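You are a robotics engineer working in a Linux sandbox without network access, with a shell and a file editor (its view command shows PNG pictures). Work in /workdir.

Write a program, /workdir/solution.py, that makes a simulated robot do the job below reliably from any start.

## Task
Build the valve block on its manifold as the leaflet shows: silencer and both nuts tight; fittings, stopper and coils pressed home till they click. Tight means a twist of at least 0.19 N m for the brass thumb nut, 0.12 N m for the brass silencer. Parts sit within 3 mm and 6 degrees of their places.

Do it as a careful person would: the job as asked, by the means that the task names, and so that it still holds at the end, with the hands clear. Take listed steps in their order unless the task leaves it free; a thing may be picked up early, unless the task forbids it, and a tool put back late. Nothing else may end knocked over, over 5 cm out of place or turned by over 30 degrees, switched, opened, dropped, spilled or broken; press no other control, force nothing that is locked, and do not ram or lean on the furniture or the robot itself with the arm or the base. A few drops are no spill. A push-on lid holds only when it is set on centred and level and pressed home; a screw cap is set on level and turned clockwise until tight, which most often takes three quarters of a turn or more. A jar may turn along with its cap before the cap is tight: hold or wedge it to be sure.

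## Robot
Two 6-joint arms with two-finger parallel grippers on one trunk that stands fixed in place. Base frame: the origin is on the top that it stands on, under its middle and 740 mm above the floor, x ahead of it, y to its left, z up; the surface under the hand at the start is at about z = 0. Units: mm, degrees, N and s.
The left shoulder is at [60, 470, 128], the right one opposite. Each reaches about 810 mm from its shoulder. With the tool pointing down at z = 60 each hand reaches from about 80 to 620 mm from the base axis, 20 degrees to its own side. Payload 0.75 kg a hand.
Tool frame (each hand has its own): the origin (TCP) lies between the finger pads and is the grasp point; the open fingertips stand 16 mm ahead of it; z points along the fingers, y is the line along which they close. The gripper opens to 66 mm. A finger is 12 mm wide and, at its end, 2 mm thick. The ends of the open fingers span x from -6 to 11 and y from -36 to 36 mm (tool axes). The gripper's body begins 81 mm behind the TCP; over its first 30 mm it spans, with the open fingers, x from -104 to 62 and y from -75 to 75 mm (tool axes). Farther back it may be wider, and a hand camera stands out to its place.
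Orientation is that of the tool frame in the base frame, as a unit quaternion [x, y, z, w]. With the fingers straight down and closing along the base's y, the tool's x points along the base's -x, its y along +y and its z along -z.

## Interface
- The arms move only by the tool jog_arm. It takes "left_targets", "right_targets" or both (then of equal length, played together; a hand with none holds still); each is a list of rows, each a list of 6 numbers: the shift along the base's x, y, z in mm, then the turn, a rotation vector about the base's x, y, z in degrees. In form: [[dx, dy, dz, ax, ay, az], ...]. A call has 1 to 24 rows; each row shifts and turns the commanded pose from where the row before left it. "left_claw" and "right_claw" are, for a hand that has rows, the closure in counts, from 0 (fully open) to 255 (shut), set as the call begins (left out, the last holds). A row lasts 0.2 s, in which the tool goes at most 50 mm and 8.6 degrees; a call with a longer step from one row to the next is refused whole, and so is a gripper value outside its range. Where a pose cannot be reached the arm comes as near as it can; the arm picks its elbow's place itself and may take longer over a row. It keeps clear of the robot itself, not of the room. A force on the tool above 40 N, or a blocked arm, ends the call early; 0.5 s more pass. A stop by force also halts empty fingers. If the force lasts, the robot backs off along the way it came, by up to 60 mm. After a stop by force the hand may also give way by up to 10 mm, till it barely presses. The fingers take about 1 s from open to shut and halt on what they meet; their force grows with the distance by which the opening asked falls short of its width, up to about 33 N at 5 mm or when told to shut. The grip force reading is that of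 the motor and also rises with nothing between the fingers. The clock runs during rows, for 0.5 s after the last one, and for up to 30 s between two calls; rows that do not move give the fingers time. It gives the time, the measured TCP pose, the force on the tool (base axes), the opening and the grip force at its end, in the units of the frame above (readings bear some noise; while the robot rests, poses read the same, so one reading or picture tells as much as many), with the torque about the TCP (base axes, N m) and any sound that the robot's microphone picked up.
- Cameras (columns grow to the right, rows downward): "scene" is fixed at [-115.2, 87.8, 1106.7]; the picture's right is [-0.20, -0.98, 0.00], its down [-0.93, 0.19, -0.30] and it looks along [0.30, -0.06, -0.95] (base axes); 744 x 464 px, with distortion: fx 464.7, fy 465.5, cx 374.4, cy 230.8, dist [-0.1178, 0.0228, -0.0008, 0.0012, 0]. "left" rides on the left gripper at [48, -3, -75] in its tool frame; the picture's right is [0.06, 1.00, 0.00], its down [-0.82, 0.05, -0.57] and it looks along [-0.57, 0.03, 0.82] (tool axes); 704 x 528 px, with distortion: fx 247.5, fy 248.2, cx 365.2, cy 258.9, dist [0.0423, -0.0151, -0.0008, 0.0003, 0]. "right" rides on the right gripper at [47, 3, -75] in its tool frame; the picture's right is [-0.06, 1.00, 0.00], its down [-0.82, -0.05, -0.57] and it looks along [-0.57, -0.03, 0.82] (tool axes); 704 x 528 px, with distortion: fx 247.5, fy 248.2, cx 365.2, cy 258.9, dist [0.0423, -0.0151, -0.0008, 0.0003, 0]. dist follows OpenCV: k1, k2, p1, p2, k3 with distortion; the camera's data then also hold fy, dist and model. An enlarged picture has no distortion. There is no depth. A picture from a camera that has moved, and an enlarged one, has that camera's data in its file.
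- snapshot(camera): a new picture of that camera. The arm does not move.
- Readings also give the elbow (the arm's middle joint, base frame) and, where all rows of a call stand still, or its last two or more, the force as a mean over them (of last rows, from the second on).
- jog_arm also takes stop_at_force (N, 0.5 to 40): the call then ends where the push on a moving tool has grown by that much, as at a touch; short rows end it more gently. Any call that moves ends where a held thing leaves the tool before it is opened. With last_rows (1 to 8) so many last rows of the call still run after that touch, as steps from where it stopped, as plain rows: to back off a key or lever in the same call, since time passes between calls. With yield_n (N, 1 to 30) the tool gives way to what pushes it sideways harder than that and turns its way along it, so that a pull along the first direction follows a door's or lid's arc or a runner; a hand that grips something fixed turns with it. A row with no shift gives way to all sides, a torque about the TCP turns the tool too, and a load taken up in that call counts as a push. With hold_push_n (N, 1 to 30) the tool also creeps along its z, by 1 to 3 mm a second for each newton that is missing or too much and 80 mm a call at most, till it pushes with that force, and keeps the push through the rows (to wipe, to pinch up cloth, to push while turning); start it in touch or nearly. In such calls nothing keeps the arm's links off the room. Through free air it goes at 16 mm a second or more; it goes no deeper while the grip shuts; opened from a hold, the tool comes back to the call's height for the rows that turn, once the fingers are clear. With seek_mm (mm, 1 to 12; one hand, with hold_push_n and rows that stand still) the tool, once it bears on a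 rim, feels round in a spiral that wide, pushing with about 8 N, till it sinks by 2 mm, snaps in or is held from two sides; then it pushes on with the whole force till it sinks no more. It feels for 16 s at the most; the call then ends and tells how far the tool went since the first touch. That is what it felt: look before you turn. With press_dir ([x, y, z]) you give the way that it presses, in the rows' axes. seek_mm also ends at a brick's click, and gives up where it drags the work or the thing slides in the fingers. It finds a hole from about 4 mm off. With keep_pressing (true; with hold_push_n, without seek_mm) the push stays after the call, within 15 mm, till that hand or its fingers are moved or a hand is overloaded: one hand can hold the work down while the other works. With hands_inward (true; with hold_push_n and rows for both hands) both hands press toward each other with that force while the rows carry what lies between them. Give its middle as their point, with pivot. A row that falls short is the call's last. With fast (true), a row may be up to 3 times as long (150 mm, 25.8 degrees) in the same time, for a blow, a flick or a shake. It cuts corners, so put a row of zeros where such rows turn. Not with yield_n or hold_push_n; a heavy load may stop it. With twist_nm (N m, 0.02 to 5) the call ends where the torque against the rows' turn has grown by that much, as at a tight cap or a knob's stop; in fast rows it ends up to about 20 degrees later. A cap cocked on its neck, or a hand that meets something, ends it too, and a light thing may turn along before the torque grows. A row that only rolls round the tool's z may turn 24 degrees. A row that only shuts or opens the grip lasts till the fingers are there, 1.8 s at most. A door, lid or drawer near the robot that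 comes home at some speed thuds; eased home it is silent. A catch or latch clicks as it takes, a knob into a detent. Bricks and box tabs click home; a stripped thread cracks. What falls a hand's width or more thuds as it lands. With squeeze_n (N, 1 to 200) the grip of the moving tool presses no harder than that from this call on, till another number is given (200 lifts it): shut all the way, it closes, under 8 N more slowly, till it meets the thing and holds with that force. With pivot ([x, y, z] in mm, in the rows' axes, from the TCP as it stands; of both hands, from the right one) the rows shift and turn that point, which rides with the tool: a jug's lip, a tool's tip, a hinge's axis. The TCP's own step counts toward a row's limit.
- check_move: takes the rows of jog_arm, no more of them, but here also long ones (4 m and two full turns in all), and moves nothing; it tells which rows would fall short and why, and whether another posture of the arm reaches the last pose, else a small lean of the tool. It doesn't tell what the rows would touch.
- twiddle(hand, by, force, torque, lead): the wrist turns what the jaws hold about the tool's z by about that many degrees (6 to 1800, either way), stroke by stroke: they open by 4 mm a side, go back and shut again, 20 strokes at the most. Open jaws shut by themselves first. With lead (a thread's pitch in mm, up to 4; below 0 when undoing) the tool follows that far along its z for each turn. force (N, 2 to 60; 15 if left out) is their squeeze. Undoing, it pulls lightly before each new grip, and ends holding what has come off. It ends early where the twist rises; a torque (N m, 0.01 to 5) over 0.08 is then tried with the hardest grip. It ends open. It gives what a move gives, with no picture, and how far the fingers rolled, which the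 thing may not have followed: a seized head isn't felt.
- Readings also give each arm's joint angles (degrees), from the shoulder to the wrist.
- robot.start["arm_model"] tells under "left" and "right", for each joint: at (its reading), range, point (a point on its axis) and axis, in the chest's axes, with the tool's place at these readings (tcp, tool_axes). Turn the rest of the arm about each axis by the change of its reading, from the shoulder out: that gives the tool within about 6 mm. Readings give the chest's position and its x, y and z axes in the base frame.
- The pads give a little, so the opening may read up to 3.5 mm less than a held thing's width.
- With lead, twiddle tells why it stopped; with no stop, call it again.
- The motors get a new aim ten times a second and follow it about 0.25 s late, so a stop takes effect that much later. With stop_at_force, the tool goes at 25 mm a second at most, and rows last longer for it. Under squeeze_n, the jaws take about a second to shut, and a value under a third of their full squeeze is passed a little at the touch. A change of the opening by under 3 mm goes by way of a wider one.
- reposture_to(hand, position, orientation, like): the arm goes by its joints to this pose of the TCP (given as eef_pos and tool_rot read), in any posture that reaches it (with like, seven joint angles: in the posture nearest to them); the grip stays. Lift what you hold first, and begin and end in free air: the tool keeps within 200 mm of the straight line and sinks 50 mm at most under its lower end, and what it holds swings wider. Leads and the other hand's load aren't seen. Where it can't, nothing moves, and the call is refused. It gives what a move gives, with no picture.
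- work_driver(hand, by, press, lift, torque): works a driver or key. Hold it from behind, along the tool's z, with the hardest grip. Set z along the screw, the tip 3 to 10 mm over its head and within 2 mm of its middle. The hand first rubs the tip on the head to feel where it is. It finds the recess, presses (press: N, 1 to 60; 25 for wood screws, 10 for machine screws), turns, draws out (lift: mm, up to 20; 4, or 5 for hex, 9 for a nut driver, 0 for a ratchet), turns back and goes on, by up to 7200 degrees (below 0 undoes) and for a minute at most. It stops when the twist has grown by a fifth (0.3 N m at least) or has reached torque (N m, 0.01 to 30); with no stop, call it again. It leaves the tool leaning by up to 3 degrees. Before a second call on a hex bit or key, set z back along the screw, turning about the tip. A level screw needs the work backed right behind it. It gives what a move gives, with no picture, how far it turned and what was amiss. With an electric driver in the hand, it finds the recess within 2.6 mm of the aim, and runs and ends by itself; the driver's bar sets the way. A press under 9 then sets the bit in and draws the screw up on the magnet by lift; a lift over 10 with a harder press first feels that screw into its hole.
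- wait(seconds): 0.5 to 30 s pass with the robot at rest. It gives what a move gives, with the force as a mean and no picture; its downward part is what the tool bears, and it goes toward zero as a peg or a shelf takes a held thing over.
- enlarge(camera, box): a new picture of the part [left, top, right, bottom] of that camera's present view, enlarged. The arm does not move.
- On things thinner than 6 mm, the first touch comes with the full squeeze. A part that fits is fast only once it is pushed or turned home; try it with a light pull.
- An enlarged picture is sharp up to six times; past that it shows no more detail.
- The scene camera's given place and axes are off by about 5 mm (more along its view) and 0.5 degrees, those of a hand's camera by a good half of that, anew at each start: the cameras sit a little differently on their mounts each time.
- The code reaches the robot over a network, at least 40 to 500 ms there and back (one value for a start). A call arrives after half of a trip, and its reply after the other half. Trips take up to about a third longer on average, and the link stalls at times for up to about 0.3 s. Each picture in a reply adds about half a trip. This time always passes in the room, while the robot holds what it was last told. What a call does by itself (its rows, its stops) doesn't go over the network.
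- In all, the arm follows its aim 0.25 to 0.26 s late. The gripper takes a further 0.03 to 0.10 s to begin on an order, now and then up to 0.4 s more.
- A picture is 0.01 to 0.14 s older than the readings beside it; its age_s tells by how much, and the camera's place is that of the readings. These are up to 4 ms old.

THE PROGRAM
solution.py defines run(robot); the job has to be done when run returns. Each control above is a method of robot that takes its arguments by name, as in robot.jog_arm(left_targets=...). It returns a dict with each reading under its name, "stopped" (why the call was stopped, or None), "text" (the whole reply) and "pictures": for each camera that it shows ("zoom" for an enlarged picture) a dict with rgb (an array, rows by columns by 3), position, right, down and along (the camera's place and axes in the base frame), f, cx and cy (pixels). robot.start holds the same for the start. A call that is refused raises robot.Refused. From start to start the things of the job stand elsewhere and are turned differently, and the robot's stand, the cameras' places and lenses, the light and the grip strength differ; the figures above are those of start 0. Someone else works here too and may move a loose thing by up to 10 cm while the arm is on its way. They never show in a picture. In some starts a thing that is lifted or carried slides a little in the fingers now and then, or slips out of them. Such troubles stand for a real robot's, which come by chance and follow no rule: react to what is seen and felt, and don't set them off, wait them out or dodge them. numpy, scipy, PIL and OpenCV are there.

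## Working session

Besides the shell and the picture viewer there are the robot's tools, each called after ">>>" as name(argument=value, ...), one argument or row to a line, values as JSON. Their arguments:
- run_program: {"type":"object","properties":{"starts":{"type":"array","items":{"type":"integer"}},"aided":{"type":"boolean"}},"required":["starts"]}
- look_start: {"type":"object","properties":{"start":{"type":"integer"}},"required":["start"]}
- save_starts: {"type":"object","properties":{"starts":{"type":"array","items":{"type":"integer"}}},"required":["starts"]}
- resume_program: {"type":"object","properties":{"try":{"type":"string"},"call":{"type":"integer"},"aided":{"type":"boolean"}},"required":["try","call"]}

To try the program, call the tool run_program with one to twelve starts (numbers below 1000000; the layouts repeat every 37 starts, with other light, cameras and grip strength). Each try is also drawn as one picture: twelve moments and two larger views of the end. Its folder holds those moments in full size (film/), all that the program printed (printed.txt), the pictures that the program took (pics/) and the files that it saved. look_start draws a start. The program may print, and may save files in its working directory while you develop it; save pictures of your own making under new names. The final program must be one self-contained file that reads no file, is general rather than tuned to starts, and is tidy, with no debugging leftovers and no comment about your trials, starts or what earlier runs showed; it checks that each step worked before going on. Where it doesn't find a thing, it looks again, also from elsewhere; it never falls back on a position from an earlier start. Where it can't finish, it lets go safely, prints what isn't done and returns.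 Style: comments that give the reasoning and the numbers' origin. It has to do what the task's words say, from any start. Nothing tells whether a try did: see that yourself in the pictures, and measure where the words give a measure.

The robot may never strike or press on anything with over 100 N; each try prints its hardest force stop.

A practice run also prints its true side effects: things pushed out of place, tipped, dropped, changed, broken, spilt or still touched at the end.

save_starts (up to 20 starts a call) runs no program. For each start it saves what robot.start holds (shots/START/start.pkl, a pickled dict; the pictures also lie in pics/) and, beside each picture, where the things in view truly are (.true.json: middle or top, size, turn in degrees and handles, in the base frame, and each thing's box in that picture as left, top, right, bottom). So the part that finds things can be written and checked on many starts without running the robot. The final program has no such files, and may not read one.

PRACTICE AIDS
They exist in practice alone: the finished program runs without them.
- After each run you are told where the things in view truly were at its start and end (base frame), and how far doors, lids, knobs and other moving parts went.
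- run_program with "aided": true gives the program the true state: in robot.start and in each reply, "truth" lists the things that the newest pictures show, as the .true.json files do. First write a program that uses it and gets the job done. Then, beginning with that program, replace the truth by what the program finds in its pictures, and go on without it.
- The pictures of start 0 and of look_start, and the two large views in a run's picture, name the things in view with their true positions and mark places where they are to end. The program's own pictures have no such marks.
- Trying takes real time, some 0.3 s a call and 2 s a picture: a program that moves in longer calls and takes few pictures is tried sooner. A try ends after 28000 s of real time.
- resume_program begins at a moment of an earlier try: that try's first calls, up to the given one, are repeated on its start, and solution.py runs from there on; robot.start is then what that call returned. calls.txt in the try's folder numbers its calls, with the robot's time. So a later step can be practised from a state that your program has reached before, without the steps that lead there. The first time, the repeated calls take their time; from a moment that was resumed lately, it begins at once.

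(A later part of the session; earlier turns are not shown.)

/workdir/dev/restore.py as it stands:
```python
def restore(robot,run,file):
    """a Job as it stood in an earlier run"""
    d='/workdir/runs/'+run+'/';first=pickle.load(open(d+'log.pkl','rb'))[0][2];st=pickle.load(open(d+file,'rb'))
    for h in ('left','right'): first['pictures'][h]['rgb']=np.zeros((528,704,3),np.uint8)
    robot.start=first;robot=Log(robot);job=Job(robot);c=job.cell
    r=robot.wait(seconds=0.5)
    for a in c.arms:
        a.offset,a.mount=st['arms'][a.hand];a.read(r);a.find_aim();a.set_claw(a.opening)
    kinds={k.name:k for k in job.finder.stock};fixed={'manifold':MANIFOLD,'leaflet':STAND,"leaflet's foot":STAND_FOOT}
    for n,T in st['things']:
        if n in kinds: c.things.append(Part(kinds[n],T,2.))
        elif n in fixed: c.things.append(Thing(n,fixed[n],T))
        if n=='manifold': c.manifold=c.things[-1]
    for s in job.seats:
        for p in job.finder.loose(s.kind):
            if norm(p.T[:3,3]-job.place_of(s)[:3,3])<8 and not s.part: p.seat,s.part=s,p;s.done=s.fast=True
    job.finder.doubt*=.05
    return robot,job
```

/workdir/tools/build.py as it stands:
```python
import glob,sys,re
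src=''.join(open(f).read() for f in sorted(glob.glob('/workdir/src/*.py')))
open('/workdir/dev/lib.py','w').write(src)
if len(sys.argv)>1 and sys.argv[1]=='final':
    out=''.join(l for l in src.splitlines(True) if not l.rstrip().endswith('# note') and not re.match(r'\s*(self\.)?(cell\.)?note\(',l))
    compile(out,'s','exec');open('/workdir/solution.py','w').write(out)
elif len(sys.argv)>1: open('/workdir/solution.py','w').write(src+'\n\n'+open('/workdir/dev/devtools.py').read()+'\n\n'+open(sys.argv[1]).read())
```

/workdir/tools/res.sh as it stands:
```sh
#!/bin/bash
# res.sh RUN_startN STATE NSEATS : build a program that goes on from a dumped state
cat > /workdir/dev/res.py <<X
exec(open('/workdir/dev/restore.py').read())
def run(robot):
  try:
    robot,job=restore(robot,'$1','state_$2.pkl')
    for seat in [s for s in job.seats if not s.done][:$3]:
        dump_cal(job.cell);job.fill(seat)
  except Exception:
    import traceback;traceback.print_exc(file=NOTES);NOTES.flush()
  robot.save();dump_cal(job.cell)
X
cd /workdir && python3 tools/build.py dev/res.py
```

```bash
cd /workdir; ls; cat tools/res2.sh; wc -l src/*.py; tail -40 solution.py
```

```text
bak
dev
pics
runs
shots
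solution.py
src
start0
tools
#!/bin/bash
# res2.sh RUN_startN STATE NSEATS x,y,z : as res.sh, with the loose part of the next seat's kind nearest to x,y,z(old place) lost, fallen at $5
cat > /workdir/dev/res.py <<X
exec(open('/workdir/dev/restore.py').read())
def run(robot):
  try:
    robot,job=restore(robot,'$1','state_$2.pkl')
    todo=[s for s in job.seats if not s.done][:$3];kind=todo[0].kind
    for s in job.seats: s.thread=s.thread and None if 0 else s.thread
    p=min(job.finder.loose(kind),key=lambda p:norm(p.middle()-vec($4)));p.T=shifted(p.T,vec($5)-p.middle());job.finder.lose(p)
    _f=Job.finish
    def fin(self,seat,arm):
        if seat.thread: self.inspect(seat,arm);seat.done=True
        else: _f(self,seat,arm)
    Job.finish=fin
    for seat in todo:
        dump_cal(job.cell);job.fill(seat)
  except Exception:
    import traceback;traceback.print_exc(file=NOTES);NOTES.flush()
  robot.save();dump_cal(job.cell)
X
cd /workdir && python3 tools/build.py dev/res.py
   123 src/a_geometry.py
   261 src/b_arm.py
   228 src/c_shapes.py
   263 src/d_vision.py
   300 src/e_cell.py
   549 src/f_find.py
   332 src/g_plan.py
   221 src/h_feel.py
   468 src/i_job.py
  2745 total
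import pickle, time, os
np.set_printoptions(suppress=True,linewidth=200,precision=2)
class Log:
    def __init__(s,robot): s.r=robot; s.log=[('start',{},s.slim(robot.start))]; s.start=robot.start; s.Refused=robot.Refused
    def slim(s,r):
        r=dict(r); r['pictures']={c:{k:v for k,v in p.items() if k!='rgb'} for c,p in r.get('pictures',{}).items()}; return r
    def __getattr__(s,n):
        def f(**k):
            r=getattr(s.r,n)(**k); s.log.append((n,k,s.slim(r))); return r
        return f
    def save(s): pickle.dump(s.log,open('log.pkl','wb'))
NOTES=open('notes.txt','w') if 'runs' in os.getcwd() else None
def _short(v):
    if isinstance(v,np.ndarray) and v.shape==(4,4): return '@(%.1f %.1f %.1f h%.0f t%.0f)'%(*v[:3,3],heading(v[:3,0] if abs(v[2,2])>.7 else v[:3,2]),angle_between(v[:3,2],EZ))
    if isinstance(v,(float,np.floating)): return '%.2f'%v
    return str(v)
def _note(self,*values):
    log=self.robot.log;t=next((r['time'] for _,_,r in log[::-1] if 'time' in r),0)
    print('c%d t%.0f cpu%.0f'%(len(log)-1,t,time.process_time()),*map(_short,values),file=NOTES,flush=True)
Cell.note=_note
def dump_cal(c,f='cal.pkl'): pickle.dump(dict(s=[(a.hand,)+tuple(r) for a,*r in c.sightings],M=c.manifold.T,arms={a.hand:(a.offset,a.mount) for a in c.arms},things=[(t.name,t.T) for t in c.things]),open(f,'wb'))


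exec(open('/workdir/dev/restore.py').read())
def run(robot):
  try:
    robot,job=restore(robot,'034_start318','state_526.pkl')
    todo=[s for s in job.seats if not s.done][:1];kind=todo[0].kind
    for s in job.seats: s.thread=s.thread and None if 0 else s.thread
    p=min(job.finder.loose(kind),key=lambda p:norm(p.middle()-vec(392,-85,9)));p.T=shifted(p.T,vec(321,-4,35)-p.middle());job.finder.lose(p)
    _f=Job.finish
    def fin(self,seat,arm):
        if seat.thread: self.inspect(seat,arm);seat.done=True
        else: _f(self,seat,arm)
    Job.finish=fin
    for seat in todo:
        dump_cal(job.cell);job.fill(seat)
  except Exception:
    import traceback;traceback.print_exc(file=NOTES);NOTES.flush()
  robot.save();dump_cal(job.cell)
```

>>> resume_program(
  try="034_start318",
  call=538,
)

```text
start 318: the program ran to its end; ended at 887 s after 108 calls; force stops 0; side effects: none; picture: runs/035_start318/film.png
truly, at the start (base frame, mm): orange seal plate middle [112.0, 282.0, 4.0], turned 95.0 degrees; orange seal plate middle [213.0, 125.0, 4.0], turned 92.0 degrees; orange seal plate middle [268.0, 342.0, 4.0], turned -55.0 degrees; orange seal plate middle [232.0, 219.0, 4.0], turned -108.0 degrees; blue valve middle [468.0, 159.0, 23.0], turned 9.0 degrees; green valve middle [344.0, 272.0, 23.0], turned -102.0 degrees; yellow valve middle [318.0, 476.0, 23.0], turned -88.0 degrees; white blanking block middle [383.0, 546.0, 14.0], turned 95.0 degrees; clamping strap middle [442.0, 420.0, 5.0], turned -90.0 degrees; black coil middle [138.0, -258.0, 13.0], turned -172.0 degrees; black coil middle [175.0, -5.0, 13.0], turned 21.0 degrees; black coil middle [330.0, -119.0, 13.0], turned -101.0 degrees; brass thumb nut middle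 [320.0, -350.0, 9.0], turned -28.0 degrees; brass thumb nut middle [393.0, -87.0, 9.0], turned -18.0 degrees; blue air fitting middle [441.0, -52.0, 16.0], turned -131.0 degrees; blue air fitting middle [473.0, -189.0, 16.0], turned -34.0 degrees
truly, at the end (base frame, mm): orange seal plate middle [361.0, 17.0, 30.0], turned 90.0 degrees; orange seal plate middle [361.0, 101.0, 30.0], turned 90.0 degrees; orange seal plate middle [361.0, 59.0, 30.0], turned -90.0 degrees; orange seal plate middle [361.0, 143.0, 30.0], turned -90.0 degrees; blue valve middle [361.0, 143.0, 57.0], turned -90.0 degrees; green valve middle [360.0, 102.0, 57.0], turned -90.0 degrees; yellow valve middle [361.0, 60.0, 57.0], turned -90.0 degrees; white blanking block middle [361.0, 18.0, 48.0], turned -90.0 degrees; clamping strap middle [348.0, 81.0, 67.0], turned -90.0 degrees; black coil middle [138.0, -258.0, 13.0], turned -172.0 degrees; black coil middle [175.0, -5.0, 13.0], turned 21.0 degrees; black coil middle [330.0, -119.0, 13.0], turned -101.0 degrees; brass thumb nut middle [320.0, -350.0, 9.0], turned -28.0 degrees; brass thumb nut middle [349.0, 180.0, 87.0], turned -151.0 degrees; blue air fitting middle [313.0, 143.0, 32.0], turned -71.0 degrees; blue air fitting middle [313.0, 101.0, 32.0], turned -7.0 degrees
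```

```bash
cd /workdir; cat runs/035_start318/notes.txt | cut -c1-200 | tail -70; cat runs/035_start318/printed.txt | tail
```

```text
c4 t699 cpu2   try thumb nut 0.85 0.85 1.00 False @(320.7 -1.5 26.1 h-0 t0)
c4 t699 cpu2   try thumb nut 0.50 0.30 1.00 False @(309.5 -15.3 37.1 h49 t81)
c4 t699 cpu2   try thumb nut 0.86 0.54 1.00 False @(321.4 -1.1 48.2 h-180 t180)
c4 t699 cpu2   try thumb nut 0.71 0.32 1.00 False @(312.6 -9.5 30.6 h44 t41)
c4 t699 cpu2   try thumb nut 0.82 0.00 1.00 False @(331.1 12.6 4.8 h-105 t44)
c4 t699 cpu2   try thumb nut 0.83 0.00 1.00 False @(336.9 1.8 4.8 h165 t44)
c4 t699 cpu2 blob orange [331.   4.  15.] 17.14 thumb nut
c5 t699 cpu3 blob black [353. -16.  15.] 6.06 None
c13 t712 cpu7 study thumb nut 4 1.42 1.95 0.43 280 @(327.9 4.3 31.4 h-133 t54)
c13 t712 cpu15 == left nut thumb nut @(320.7 -1.5 26.1 h-0 t0) right lean 15.00 w 0.00 cost 200.00 [-12.5  -21.65   0.  ]
c15 t726 cpu15 blob black [306. -47.  15.] 8.50 None
c16 t726 cpu16 blob black [359. -20.  15.] 9.14 None
c17 t726 cpu16 pinpoint thumb nut 0.82 0.86 @(321.1 -2.4 26.5 h0 t0) [ 0.42 -0.82  0.41  0.09  0.   -0.  ]
c25 t741 cpu16 dragged [-12.5  -21.65   0.  ] [-20.26 -25.7   -6.37  -7.09   4.46  -0.71]
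c32 t750 cpu18   try thumb nut 0.94 0.21 1.00 False @(322.4 -11.8 25.8 h0 t0)
c32 t750 cpu18   try thumb nut 0.95 0.34 1.00 False @(310.7 -16.7 40.7 h25 t99)
c32 t750 cpu18   try thumb nut 0.83 0.36 1.00 False @(329.9 -11.0 31.8 h-177 t42)
c32 t750 cpu18   try thumb nut 0.95 0.78 1.00 False @(322.7 -3.9 31.2 h-104 t43)
c32 t750 cpu18   try thumb nut 0.96 0.33 1.00 False @(332.8 -8.1 38.9 h-162 t88)
c32 t750 cpu18   try thumb nut 0.94 0.24 1.00 False @(327.7 -10.7 43.7 h-180 t180)
c32 t750 cpu18 blob orange [343.  -9.  15.] 18.89 thumb nut
c41 t762 cpu22 study thumb nut 4 1.82 1.86 0.85 297 @(323.3 -5.7 30.4 h-34 t43)
c41 t762 cpu32 == left nut thumb nut @(322.7 -3.9 31.2 h-104 t43) right lean 5.00 w 0.00 cost 200.00 [-12.73 -12.73   0.  ]
c43 t780 cpu33   try coil 0.34 0.27 1.00 False @(316.2 -45.5 0.2 h180 t0)
c43 t780 cpu33   try coil 0.35 0.24 1.00 False @(318.6 -46.2 0.1 h-0 t0)
c43 t780 cpu33   try coil 0.37 0.07 1.00 False @(298.0 -45.9 10.9 h0 t89)
c43 t780 cpu33   try coil 0.40 0.03 1.00 False @(299.0 -51.2 10.6 h1 t88)
c43 t780 cpu33 blob black [313. -49.  15.] 16.47 None
c43 t780 cpu33 blob black [377. -47.  15.] 13.11 None
c44 t780 cpu33 pinpoint thumb nut 0.67 0.93 @(323.0 -5.7 30.8 h-104 t43) [ 1.68  0.74 -0.34 -0.    0.29  0.11]
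c50 t792 cpu33 dragged [-12.73 -12.73   0.  ] [-17.5  -16.71  -2.23  -4.97   4.56   0.38]
c56 t800 cpu35   try thumb nut 0.92 0.81 1.00 False @(319.4 -12.5 39.2 h-115 t90)
c56 t800 cpu35   try thumb nut 0.86 0.00 1.00 False @(318.8 -3.0 12.8 h-120 t90)
c56 t800 cpu35   try thumb nut 0.80 0.00 1.00 False @(313.3 -12.9 0.0 h0 t0)
c56 t800 cpu35   try thumb nut 0.84 0.00 1.00 False @(309.2 -5.8 4.8 h-60 t44)
c56 t800 cpu35   try thumb nut 0.84 0.00 1.00 False @(320.5 -9.1 4.8 h-150 t44)
c56 t800 cpu35   try thumb nut 0.80 0.00 1.00 False @(313.1 -10.7 18.0 h180 t180)
c56 t800 cpu35 blob orange [314. -13.  15.] 15.22 thumb nut
c64 t814 cpu39 study thumb nut 4 1.78 1.86 0.80 349 @(320.1 -12.8 39.0 h-115 t90)
c64 t814 cpu41 == left nut thumb nut @(319.4 -12.5 39.2 h-115 t90) right lean 55.00 w 26 cost 52.82 @(236.3 60.0 4.8 h-0 t44)
c66 t824 cpu41   try coil 0.41 0.35 0.79 False @(316.4 -55.5 12.1 h177 t97)
c66 t824 cpu41   try coil 0.33 0.15 1.00 False @(303.0 -36.1 11.3 h-62 t88)
c66 t824 cpu41 blob black [308. -56.  15.] 16.45 None
c66 t824 cpu41 blob black [342. -70.  15.] 8.06 None
c67 t824 cpu42   try coil 0.43 0.00 1.00 False @(365.8 2.9 0.0 h0 t0)
c67 t824 cpu42   try coil 0.39 0.00 1.00 False @(375.6 12.7 10.9 h-135 t90)
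c67 t824 cpu42 blob black [365.  -1.  15.] 20.46 None
c68 t824 cpu42 pinpoint thumb nut 0.70 0.93 @(320.4 -12.7 39.0 h-115 t90) [-0.22  1.02 -0.24 -0.    0.18  0.26]
c71 t829 cpu42 gripped thumb nut [ 2.08 -0.63  0.29] 24.30 32.20
c74 t834 cpu42 in hand thumb nut 0.85 266 [ 1.11  0.47 -0.84  0.22 -0.27  0.77] 24.30
c79 t840 cpu42 set down thumb nut [ 0.24  0.02  0.93 -0.37 -0.26  0.16]
c83 t845 cpu42 == left nut thumb nut @(236.7 60.3 4.8 h-0 t44) left lean 0.00 w 26 cost 12.11 home
c88 t857 cpu43 pinpoint thumb nut 0.69 0.94 @(237.2 56.8 4.6 h-1 t44) [-0.45  3.4  -0.18  0.01  0.05 -1.04]
c88 t857 cpu43   try thumb nut 0.93 0.26 1.00 False @(219.2 53.2 12.6 h19 t93)
c88 t857 cpu43   try thumb nut 0.95 0.69 1.00 False @(237.5 56.5 5.1 h177 t46)
c88 t857 cpu43   try thumb nut 0.95 0.19 1.00 False @(232.4 57.2 23.2 h-180 t180)
c88 t857 cpu43   try thumb nut 0.90 0.20 1.00 False @(231.5 57.4 -0.3 h0 t0)
c88 t857 cpu43   try thumb nut 0.91 0.19 1.00 False @(238.6 49.0 12.2 h136 t86)
c88 t857 cpu43   try thumb nut 0.92 0.23 1.00 False @(230.1 64.3 6.3 h-108 t41)
c88 t857 cpu43 blob brass [231.  57.  11.] 14.46 thumb nut
c91 t862 cpu43 gripped thumb nut [ 1.71 -0.86  1.15] 24.30 31.80
c94 t867 cpu43 in hand thumb nut 0.93 122 [ 0.52  0.25 -0.74  0.16  1.5  -0.02] 24.30
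c94 t867 cpu43 sight 0.68 160 [ 0.07 -0.21  0.13 -0.14 -0.    0.09]
c98 t875 cpu43 centred [-0.59 -0.07 17.16 -0.37 -0.15 -0.4 ]
c101 t881 cpu43 felt True [-0.34  0.52  6.55  0.38  0.35 -0.47] tool [ 0.61  0.13 -0.01] 1 [-0.6  0.8 12.5] [-0.3  0.5  6.5]
c102 t881 cpu43 in hand thumb nut 0.96 192 [-0.14  0.03  0.12 -0.13 -0.33  0.  ] 24.30
c102 t881 cpu43 before release [-0.2   0.23  6.46  0.2   0.08 -0.44]
c103 t882 cpu43 pressed True [-0.13  0.39  6.32  0.21  0.01 -0.48] 
c108 t887 cpu43 sight 0.74 149 [ 0.23  0.14 -0.24 -0.23  0.04  0.04]
c108 t887 cpu44 height left nut 0.86 131 0.00 [ 0.01 -0.01  6.93  0.6  -0.32 -0.  ]
```

```bash
cd /workdir; cat src/g_plan.py
```

```text
# ----------------------------------------------------------------------------------------------
# Choosing a hand and a grasp. Costs are in points; ten of them are about 25 degrees of lean.
# ----------------------------------------------------------------------------------------------

HOVER = 45.0  # the hand stops and looks this far over a grasp: the tallest part then passes under it
ROUNDABOUT = 200.0  # the cost of a move after which the seat is still more than one move away


class Grasp:
    """The tool's pose G in a part's frame, and the part's width between the fingers."""

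    def __init__(self, G, width, cost=0.0):
        self.G, self.width, self.cost = G, width, cost
        self.lean = angle_between(G[:3, 2], -EZ)


@functools.cache
def grasps_of(kind):
    """The grasps of a kind. Those that lean past 55 degrees serve only for a part that has tumbled."""
    found, leans = [], sorted({*range(-55, 60, 5), *range(-170, 181, 10)})
    for closing, width, spots, lowest in kind.grips:
        for spot, lean, flip in itertools.product(spots, leans, (0,) if len(kind.turns) > 1 else (0, 180)):
            R = rot(EZ * closing) @ rot(EY * lean) @ rot(EZ * flip) @ DOWN
            # The tips go up to 7 mm past the spot; their corners, 6 mm aside, stay above lowest.
            room = (spot[2] - lowest - 6 * abs(np.sin(lean * RAD))) / max(np.cos(lean * RAD), 0.3)
            deepest = float(np.clip(room, 1.0, 7.0)) if abs(lean) < 58 else 6.0
            for past in sorted({deepest, min(deepest, 3.0)}):
                cost = 0.12 * norm(spot[:2]) + 0.6 * (deepest - past) + 3 * (width > 50)
                found.append(Grasp(pose(spot - R[:, 2] * (TIP - past), R), width, cost))
    return found


@functools.cache
def spare_grasps(kind):
    """For a part that has fallen awkwardly: all grasps along its own axes, with the tips 4 mm past a spot in a grid."""
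    shape, found = kind.shape, []
    half = np.minimum(np.ptp(shape.corners, axis=0) / 2 - 3, 27)
    for frame in (np.eye(3), rot(EZ * 90), rot(EX * 90)):  # its y is the closing axis
        closing, lines = frame[:, 1], [np.linspace(-size, size, 1 + 2 * round(size / 9)) if size > 5 else [0] for size in abs(frame.T @ half)]
        spots = shape.middle + np.array(list(itertools.product(lines[0], [0], lines[2]))) @ frame.T
        enter, leave = np.stack([solid.crossing(spots - 150 * closing, spots + 150 * closing) for solid in shape.solids], -1) * 300 - 150
        for spot, low, high in zip(spots, np.where(enter < leave, enter, 999).min(1), np.where(enter < leave, leave, -999).max(1)):
            for lean, flip in itertools.product(range(0, 360, 10), (0, 180)) if 6 < high - low < OPEN - 6 else ():
                R = frame @ rot(EY * lean) @ rot(EZ * flip)
                G = pose(spot + closing * (low + high) / 2 - R[:, 2] * (TIP - 4), R)
                skin = carry(inv(G), shape.skin)
                depth = TIP - skin[abs(skin[:, 0]) < 7, 2].min()
                # The pads must meet the part where it is widest, and near their tips.
                if depth < 22 and all(solid.distance(carry(inv(T), shape.skin)).min() > 0 for solid, T in fingers_at(G, high - low + 0.8)):
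                    found.append(Grasp(G, high - low, 0.3 * norm(spot - shape.middle) + 20 * (high - low < 9)))
    return found


def pokes(height):
    """The shut fingers with their tips at this height over a part's origin."""
    return [Grasp(pose(EZ * height - R[:, 2] * TIP, R), 0.0) for R in [rot(EY * lean) @ DOWN for lean in range(-30, 31, 5)]]


def stances(kind, T):
    """The poses that are the same as T, for a part that looks alike when turned."""
    return T @ kind.spins


class Hold:
    """One way for an arm to have a grasp on a part at the pose T. At the given opening, the hand clears all else by gap."""

    def __init__(self, arm, grasp, T, opening, cost=0.0, gap=7.0):
        self.arm, self.grasp, self.T, self.opening, self.cost, self.gap = arm, grasp, T, opening, cost, gap
        self.tool = T @ grasp.G


class Holds:
    """All ways to have a part at a pose, by arm and grasp. The hand must also reach a place higher by rise.

    bound is what each costs at least, from the joints alone. The room round the hand takes longer
    to work out, so that is left until best is asked.
    """

    def __init__(self, planner, kind, T, room, rise=HOVER, slacks=(8, 5, 3), least=1.5, grasps=None, arms=None):
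        self.cell, self.room, self.rise, self.slacks, self.least, self.known = planner.cell, room, rise, slacks, least, {}
        self.grasps, self.arms = grasps or grasps_of(kind), arms or planner.cell.arms
        self.poses = stances(kind, T)
        tools = self.poses[None] @ np.array([grasp.G for grasp in self.grasps])[:, None]
        lean = np.arccos(np.clip(-tools[..., 2, 2], -1, 1)) / RAD
        slant, widths = abs(tools[..., 2, 1]), vec(*[grasp.width for grasp in self.grasps])[:, None]
        tips = tools[..., 2, 3] + TIP * tools[..., 2, 2] - 6 * abs(tools[..., 2, 0]) - slant * widths / 2
        fit = (lean < 58) & ((tips > kind.shape.bottom(T) + 0.4) | (len(self.grasps) == 1))  # a grasp that is had is possible
        # The fingers close about level, or as nearly so as a tilted part allows; and the hand stays off the table.
        fit &= slant < np.clip(np.where(fit, slant, 1).min(1, keepdims=True) + 0.05, 0.13, 0.67)
        fit[fit] = (tools[fit, 2, :3] @ HAND_CORNERS.T).min(1) + tools[fit, 2, 3] > 1.5
        tools, lean, slant = tools[fit], lean[fit], slant[fit]
        self.costs = np.full((len(self.arms), *fit.shape), np.inf)
        for costs, arm in zip(self.costs, self.arms):
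            low = arm.joints_for(tools)
            margin = np.minimum(arm.margin(low), arm.margin(arm.joints_for(pose(EZ * rise) @ tools)))
            # With the camera on the high side it looks straight down and hardly sees what is below a part.
            cost = lean * np.where(tools[:, 2, 0] > 0, 0.3, 0.15) + (lean / 25) ** 2 + 30 * slant ** 2
            cost += 25 / np.maximum(margin, 1) + abs(low[:, 5]) / 90
            for failed in planner.failed[arm]:
                cost += 10 * (np.linalg.norm((tools - failed) * (2, 2, 2, 0.03), axis=(1, 2)) < 1.4)  # 25 degrees or 45 mm
            costs[fit] = np.where(margin > 3, cost, np.inf)
        self.costs += vec(*[grasp.cost / 2 for grasp in self.grasps])[:, None]
        self.bound = self.costs.min(-1)

    def best(self, index):
        """The cheapest hold for a flat index into bound, or None."""
        if index not in self.known:
            row, column = divmod(index, len(self.grasps))
            arm, grasp, costs = self.arms[row], self.grasps[column], self.costs[row, column]
            best, limit = None, np.inf
            for stance in np.argsort(costs):
                if costs[stance] >= limit:
                    break
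                tool = self.poses[stance] @ grasp.G
                tight, opening, gap = self.tightness(tool, grasp.width)
                cost = costs[stance] + tight
                if cost < limit:
                    cost += self.crowding(arm, tool)
                if cost < limit:
                    best, limit = Hold(arm, grasp, self.poses[stance], opening, cost, gap), cost
            self.known[index], self.bound[row, column] = best, limit
        return self.known[index]

    def cheapest(self):
        return min(filter(None, map(self.best, range(self.bound.size))), key=lambda hold: hold.cost, default=None)

    def tightness(self, tool, width):
        """The cost of a lack of room, the opening that makes the best of it, and the gap then. slacks are the choices for each finger."""
        best = (np.inf, None, None)
        for k, slack in enumerate(self.slacks):
            opening = min(width + 2 * slack, OPEN)
            gap = self.room.clearance(tool, opening, cap=7.0, floor=-20.0)
            if gap > self.least:
                best = min(best, ((7 - gap) ** 2 / 2.5 + 1.5 * k, opening, gap))
            if not -5 < gap < 5.1:  # a smaller opening cannot do better
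                break
        return best

    def crowding(self, arm, tool):
        """The cost of being near the robot's body, where the controller has the last word.

        The aim runs up to 4 mm ahead of the hand, and the part may turn out to lie a little nearer.
        """
        cell, toward = self.cell, self.cell.toward_body(arm, tool)
        if not toward.any():
            return 0.0
        cost = np.inf
        for spare, price in ((2, 15.0), (7, 0.0)):
            low, high = (arm.joints_for(shifted(tool, (toward - 0.6 * EZ) * spare + EZ * rise)) for rise in (0, self.rise))
            if np.isnan([low, high]).any():
                break
            first, last = (cell.backed(arm, q, 80) for q in (arm.q, high))
            if not arm.allows([cell.raised(arm, first, 80, 100), cell.raised(arm, last, 80, 100), last, high, low], 3):
                break
            cost = price
        return cost


def best_pair(first, second, limit=np.inf):
    """The arm and grasp that suit two places best: (cost, hold, hold), or (inf, None, None)."""
    bound, best = (first.bound + second.bound).ravel(), (np.inf, None, None)
    for index in np.argsort(bound):
        if bound[index] >= min(limit, best[0]):
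            break
        there = second.best(index)
        here = there and first.best(index)
        if here and here.cost + there.cost < min(limit, best[0]):
            best = (here.cost + there.cost, here, there)
    return best


class Move:
    """Take a part by one hold and let it go by another, in its seat or else on the table; or only drag it some way."""

    def __init__(self, cost, part=None, take=None, leave=None, home=False, drag=None):
        self.cost, self.part, self.take, self.leave, self.home, self.drag = cost, part, take, leave, home, drag


class Planner:
    def __init__(self, cell):
        self.cell = cell
        self.failed = {arm: [] for arm in cell.arms}  # tool poses that came to nothing: others are tried first
        self.taken = []  # the points of spots where something unseen was felt

    def at_rest(self, part, **choice):
        return Holds(self, part.kind, part.T, self.cell.room(part, part.T), **choice)

    def at_seat(self, seat, part, **choice):
        """Holds at a seat. A leaning hand feels its way in less well, so lean costs more here."""
        S = self.cell.manifold.T @ seat.T
        holds = Holds(self, seat.kind, S, self.cell.room(part, S), seat.entry + 25, (3,), **choice)
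        holds.costs += vec(*[0.4 * grasp.lean + (grasp.lean / 10) ** 2 for grasp in holds.grasps])[:, None]
        holds.bound = holds.costs.min(-1)
        return holds

    def spots(self, part, room, rests):
        """(cost, pose) of free places for a part on the table, in the middle where both arms reach."""
        kind, points, found = part.kind, np.vstack(room.clouds + self.taken), []
        things = cKDTree(points[points[:, 2] < 150, :2])
        outline = kind.shape.skin[::max(1, len(kind.shape.skin) // 80)]
        for rest in rests:
            upright = abs(rest[2, 2]) > 0.9
            yaws = [0] if kind.round and upright else range(0, 180 if upright else 360, 30)
            for x, y, yaw in itertools.product(range(110, 481, 30), range(-240, 241, 30), yaws):
                T = pose((x, y, 0), rot(EZ * yaw)) @ rest
                gap = things.query(carry(T, outline)[:, :2])[0].min()
                if gap > 18 and np.hypot(x, y) > 175 and np.hypot(x - 60, abs(y) - 470) > 250:
                    found.append((max(0, 45 - gap) ** 2 / 100 + norm(T[:3, 3] - self.cell.manifold.middle()) / 100, T))
        return [found[k] for k in np.random.default_rng(0).permutation(len(found))[:900]]

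    def plan(self, parts, seat):
        """The best next move toward filling a seat with one of these parts."""
        ways, best = [], Move(np.inf)
        for part in parts:
            ways.append((part, self.at_rest(part), self.at_seat(seat, part)))
            cost, take, leave = best_pair(*ways[-1][1:], best.cost)
            best = Move(cost, part, take, leave, True) if take else best
        # Setting a part down to take it anew costs time, and a slim one may topple.
        detour = 22 if seat.kind in (SILENCER, FITTING, STOPPER) else 16
        for part, start, end in sorted(ways, key=lambda way: way[1].bound.min()):
            if start.bound.min() + end.bound.min() + detour + 4 < best.cost:
                best = self.by_table(part, start, end, detour, best)
        for part, _, end in ways:
            if best.cost > ROUNDABOUT:
                best = self.by_table(part, self.at_rest(part, grasps=spare_grasps(part.kind)), end, detour + 20, best)
        best = best if best.part else self.make_way(parts)
        for part, _, end in ways:  # as last resorts the fingers may brush past what a part lies against, or drag it
            if not best.part:
                best = self.by_table(part, self.at_rest(part, grasps=spare_grasps(part.kind), slacks=(3, 1.8), least=0.0), end, 0, best)
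            best = best if best.part else self.draw_out(part)
        if not best.part:
            raise Trouble("no hand can get at the %s" % seat.kind.name)
        return best

    def by_table(self, part, start, end, detour, best):
        """The best move to a spot from which the seat is easier, if it beats the move best.

        Where no spot leads to the seat, as for a part on its head, any will do that stands it more
        upright, or at least gives a hand room to lean the way that would right it.
        """
        kind, room, options = part.kind, self.cell.room(part), []
        leans = vec(*[grasp.lean for grasp in end.grasps])
        for cost, T in self.spots(part, room, kind.rests + kind.tipped if tilt_of(part.T) > 30 else kind.rests[:1]):
            onward = Holds(self, kind, T, room)
            there = onward if start.grasps is end.grasps else Holds(self, kind, T, room, grasps=start.grasps)
            righting = onward.bound[:, leans < tilt_of(T) - 35].min(initial=60) if tilt_of(T) > 60 else 0
            options.append((detour + cost, there, onward, ROUNDABOUT + tilt_of(T) + righting))

        def bound(option):
            cost, there, onward, roundabout = option
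            return cost + (start.bound + there.bound).min() + min((onward.bound + end.bound).min(), roundabout)

        for count in range(len(options)):
            if count % 10 == 0:  # the bounds rise as holds turn out to be blocked
                options.sort(key=bound, reverse=True)
                if bound(options[-1]) >= best.cost or count > 150 and best.part:
                    break
            cost, there, onward, roundabout = options.pop()
            first, take, leave = best_pair(start, there, best.cost - cost)
            if take:
                cost += first + min(best_pair(onward, end, best.cost - cost - first)[0], roundabout)
                best = Move(cost, part, take, leave) if cost < best.cost else best
        return best

    def make_way(self, parts):
        """No hand gets at any of these parts: a move that takes a neighbour away."""
        def distance(point):
            return min(norm(point - part.middle()) for part in parts)

        def frees(gone):
            rest = [thing for thing in self.cell.things if thing not in gone + parts]
            ways = [Holds(self, part.kind, part.T, Room(rest, part.shape.bottom(part.T) + 2)) for part in parts]
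            return any(best_pair(holds, holds, 150)[1] for holds in ways)

        others = [thing for thing in self.cell.things if isinstance(thing, Part) and thing.kind.grips and not thing.seat
                  and thing not in parts and distance(thing.middle()) < thing.shape.radius + 110]
        if others and frees(others):
            for other in sorted(others, key=lambda thing: distance(thing.middle()) - thing.shape.radius - 200 * frees([thing])):
                room, start = self.cell.room(other), self.at_rest(other)
                for _, T in sorted(self.spots(other, room, other.kind.rests[:2]), key=lambda spot: spot[0] + tilt_of(spot[1])):
                    if distance(T[:3, 3]) > other.shape.radius + 120:
                        cost, take, leave = best_pair(start, Holds(self, other.kind, T, room), 60)
                        if take:
                            return Move(cost, other, take, leave)
        return Move(np.inf)

    def draw_out(self, part):
        """A move that drags a part into the open by its top."""
        room, skin = self.cell.room(part, part.T), carry(part.T, part.shape.skin)
        top = skin[np.argmax(skin[:, 2] - np.linalg.norm((skin - part.middle())[:, :2], axis=1))]
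        hold = Holds(self, SPOT, pose(top), room, slacks=(0,), grasps=pokes(0)).cheapest()
        if not hold:
            return Move(np.inf)

        def worth(way):  # the room gained, if there is never less of it on the way
            load = [(solid, inv(hold.tool) @ part.T) for solid in part.shape.solids]
            gaps = [room.clearance(shifted(hold.tool, way * share), 0, load, 20.0, -20.0) for share in np.linspace(0, 1, 6)]
            return gaps[-1] - norm(way) / 3 - 10 * (gaps[0] - min(gaps))

        ways = [rot(EZ * angle) @ EX * length for angle in range(0, 360, 15) for length in (12, 18, 25)]
        return Move(ROUNDABOUT, part, hold, drag=max(ways, key=worth))

    def as_held(self, arm):
        """Narrows a choice of holds to the grasp that an arm has."""
        return {"arms": [arm], "grasps": [Grasp(inv(arm.hold), arm.width)]}

    def landing(self, hold):
        """The pose in which the held part can land on its spot, or None if the spot will not do after all.

        Where the hand cannot make up for a swivel in the fingers, the part lands on an edge and falls flat.
        """
        arm, part = hold.arm, hold.arm.held
        swivelled = pose(hold.T[:3, 3], hold.tool[:3, :3] @ arm.hold[:3, :3])
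        for T in (hold.T, shifted(swivelled, -EZ * part.shape.bottom(swivelled))):
            tool = T @ inv(arm.hold)
            if (norm(change_between(hold.T, T)[3:]) < 20 and arm.margin(arm.joints_for(tool)) > 0
                    and self.cell.room(part).clearance(tool, hold.opening, arm.load(np.eye(4)), 2.0, -20.0) > 1):
                return T
        return None

    def spot_for(self, arm, near):
        """A hold by which to set down what an arm has, however it has it, not far from a point."""
        part, room, options = arm.held, self.cell.room(arm.held), []
        for cost, T in self.spots(part, room, part.kind.rests + part.kind.tipped):
            holds = Holds(self, part.kind, T, room, **self.as_held(arm))
            options.append((cost + holds.bound.min() + tilt_of(T) / 3 + norm(T[:3, 3] - near) / 30, holds))
        for _, holds in sorted(options, key=lambda option: option[0]):
            if holds.best(0):
                return holds.best(0)
        raise Trouble("there is no place to set down the %s" % part.name)
```

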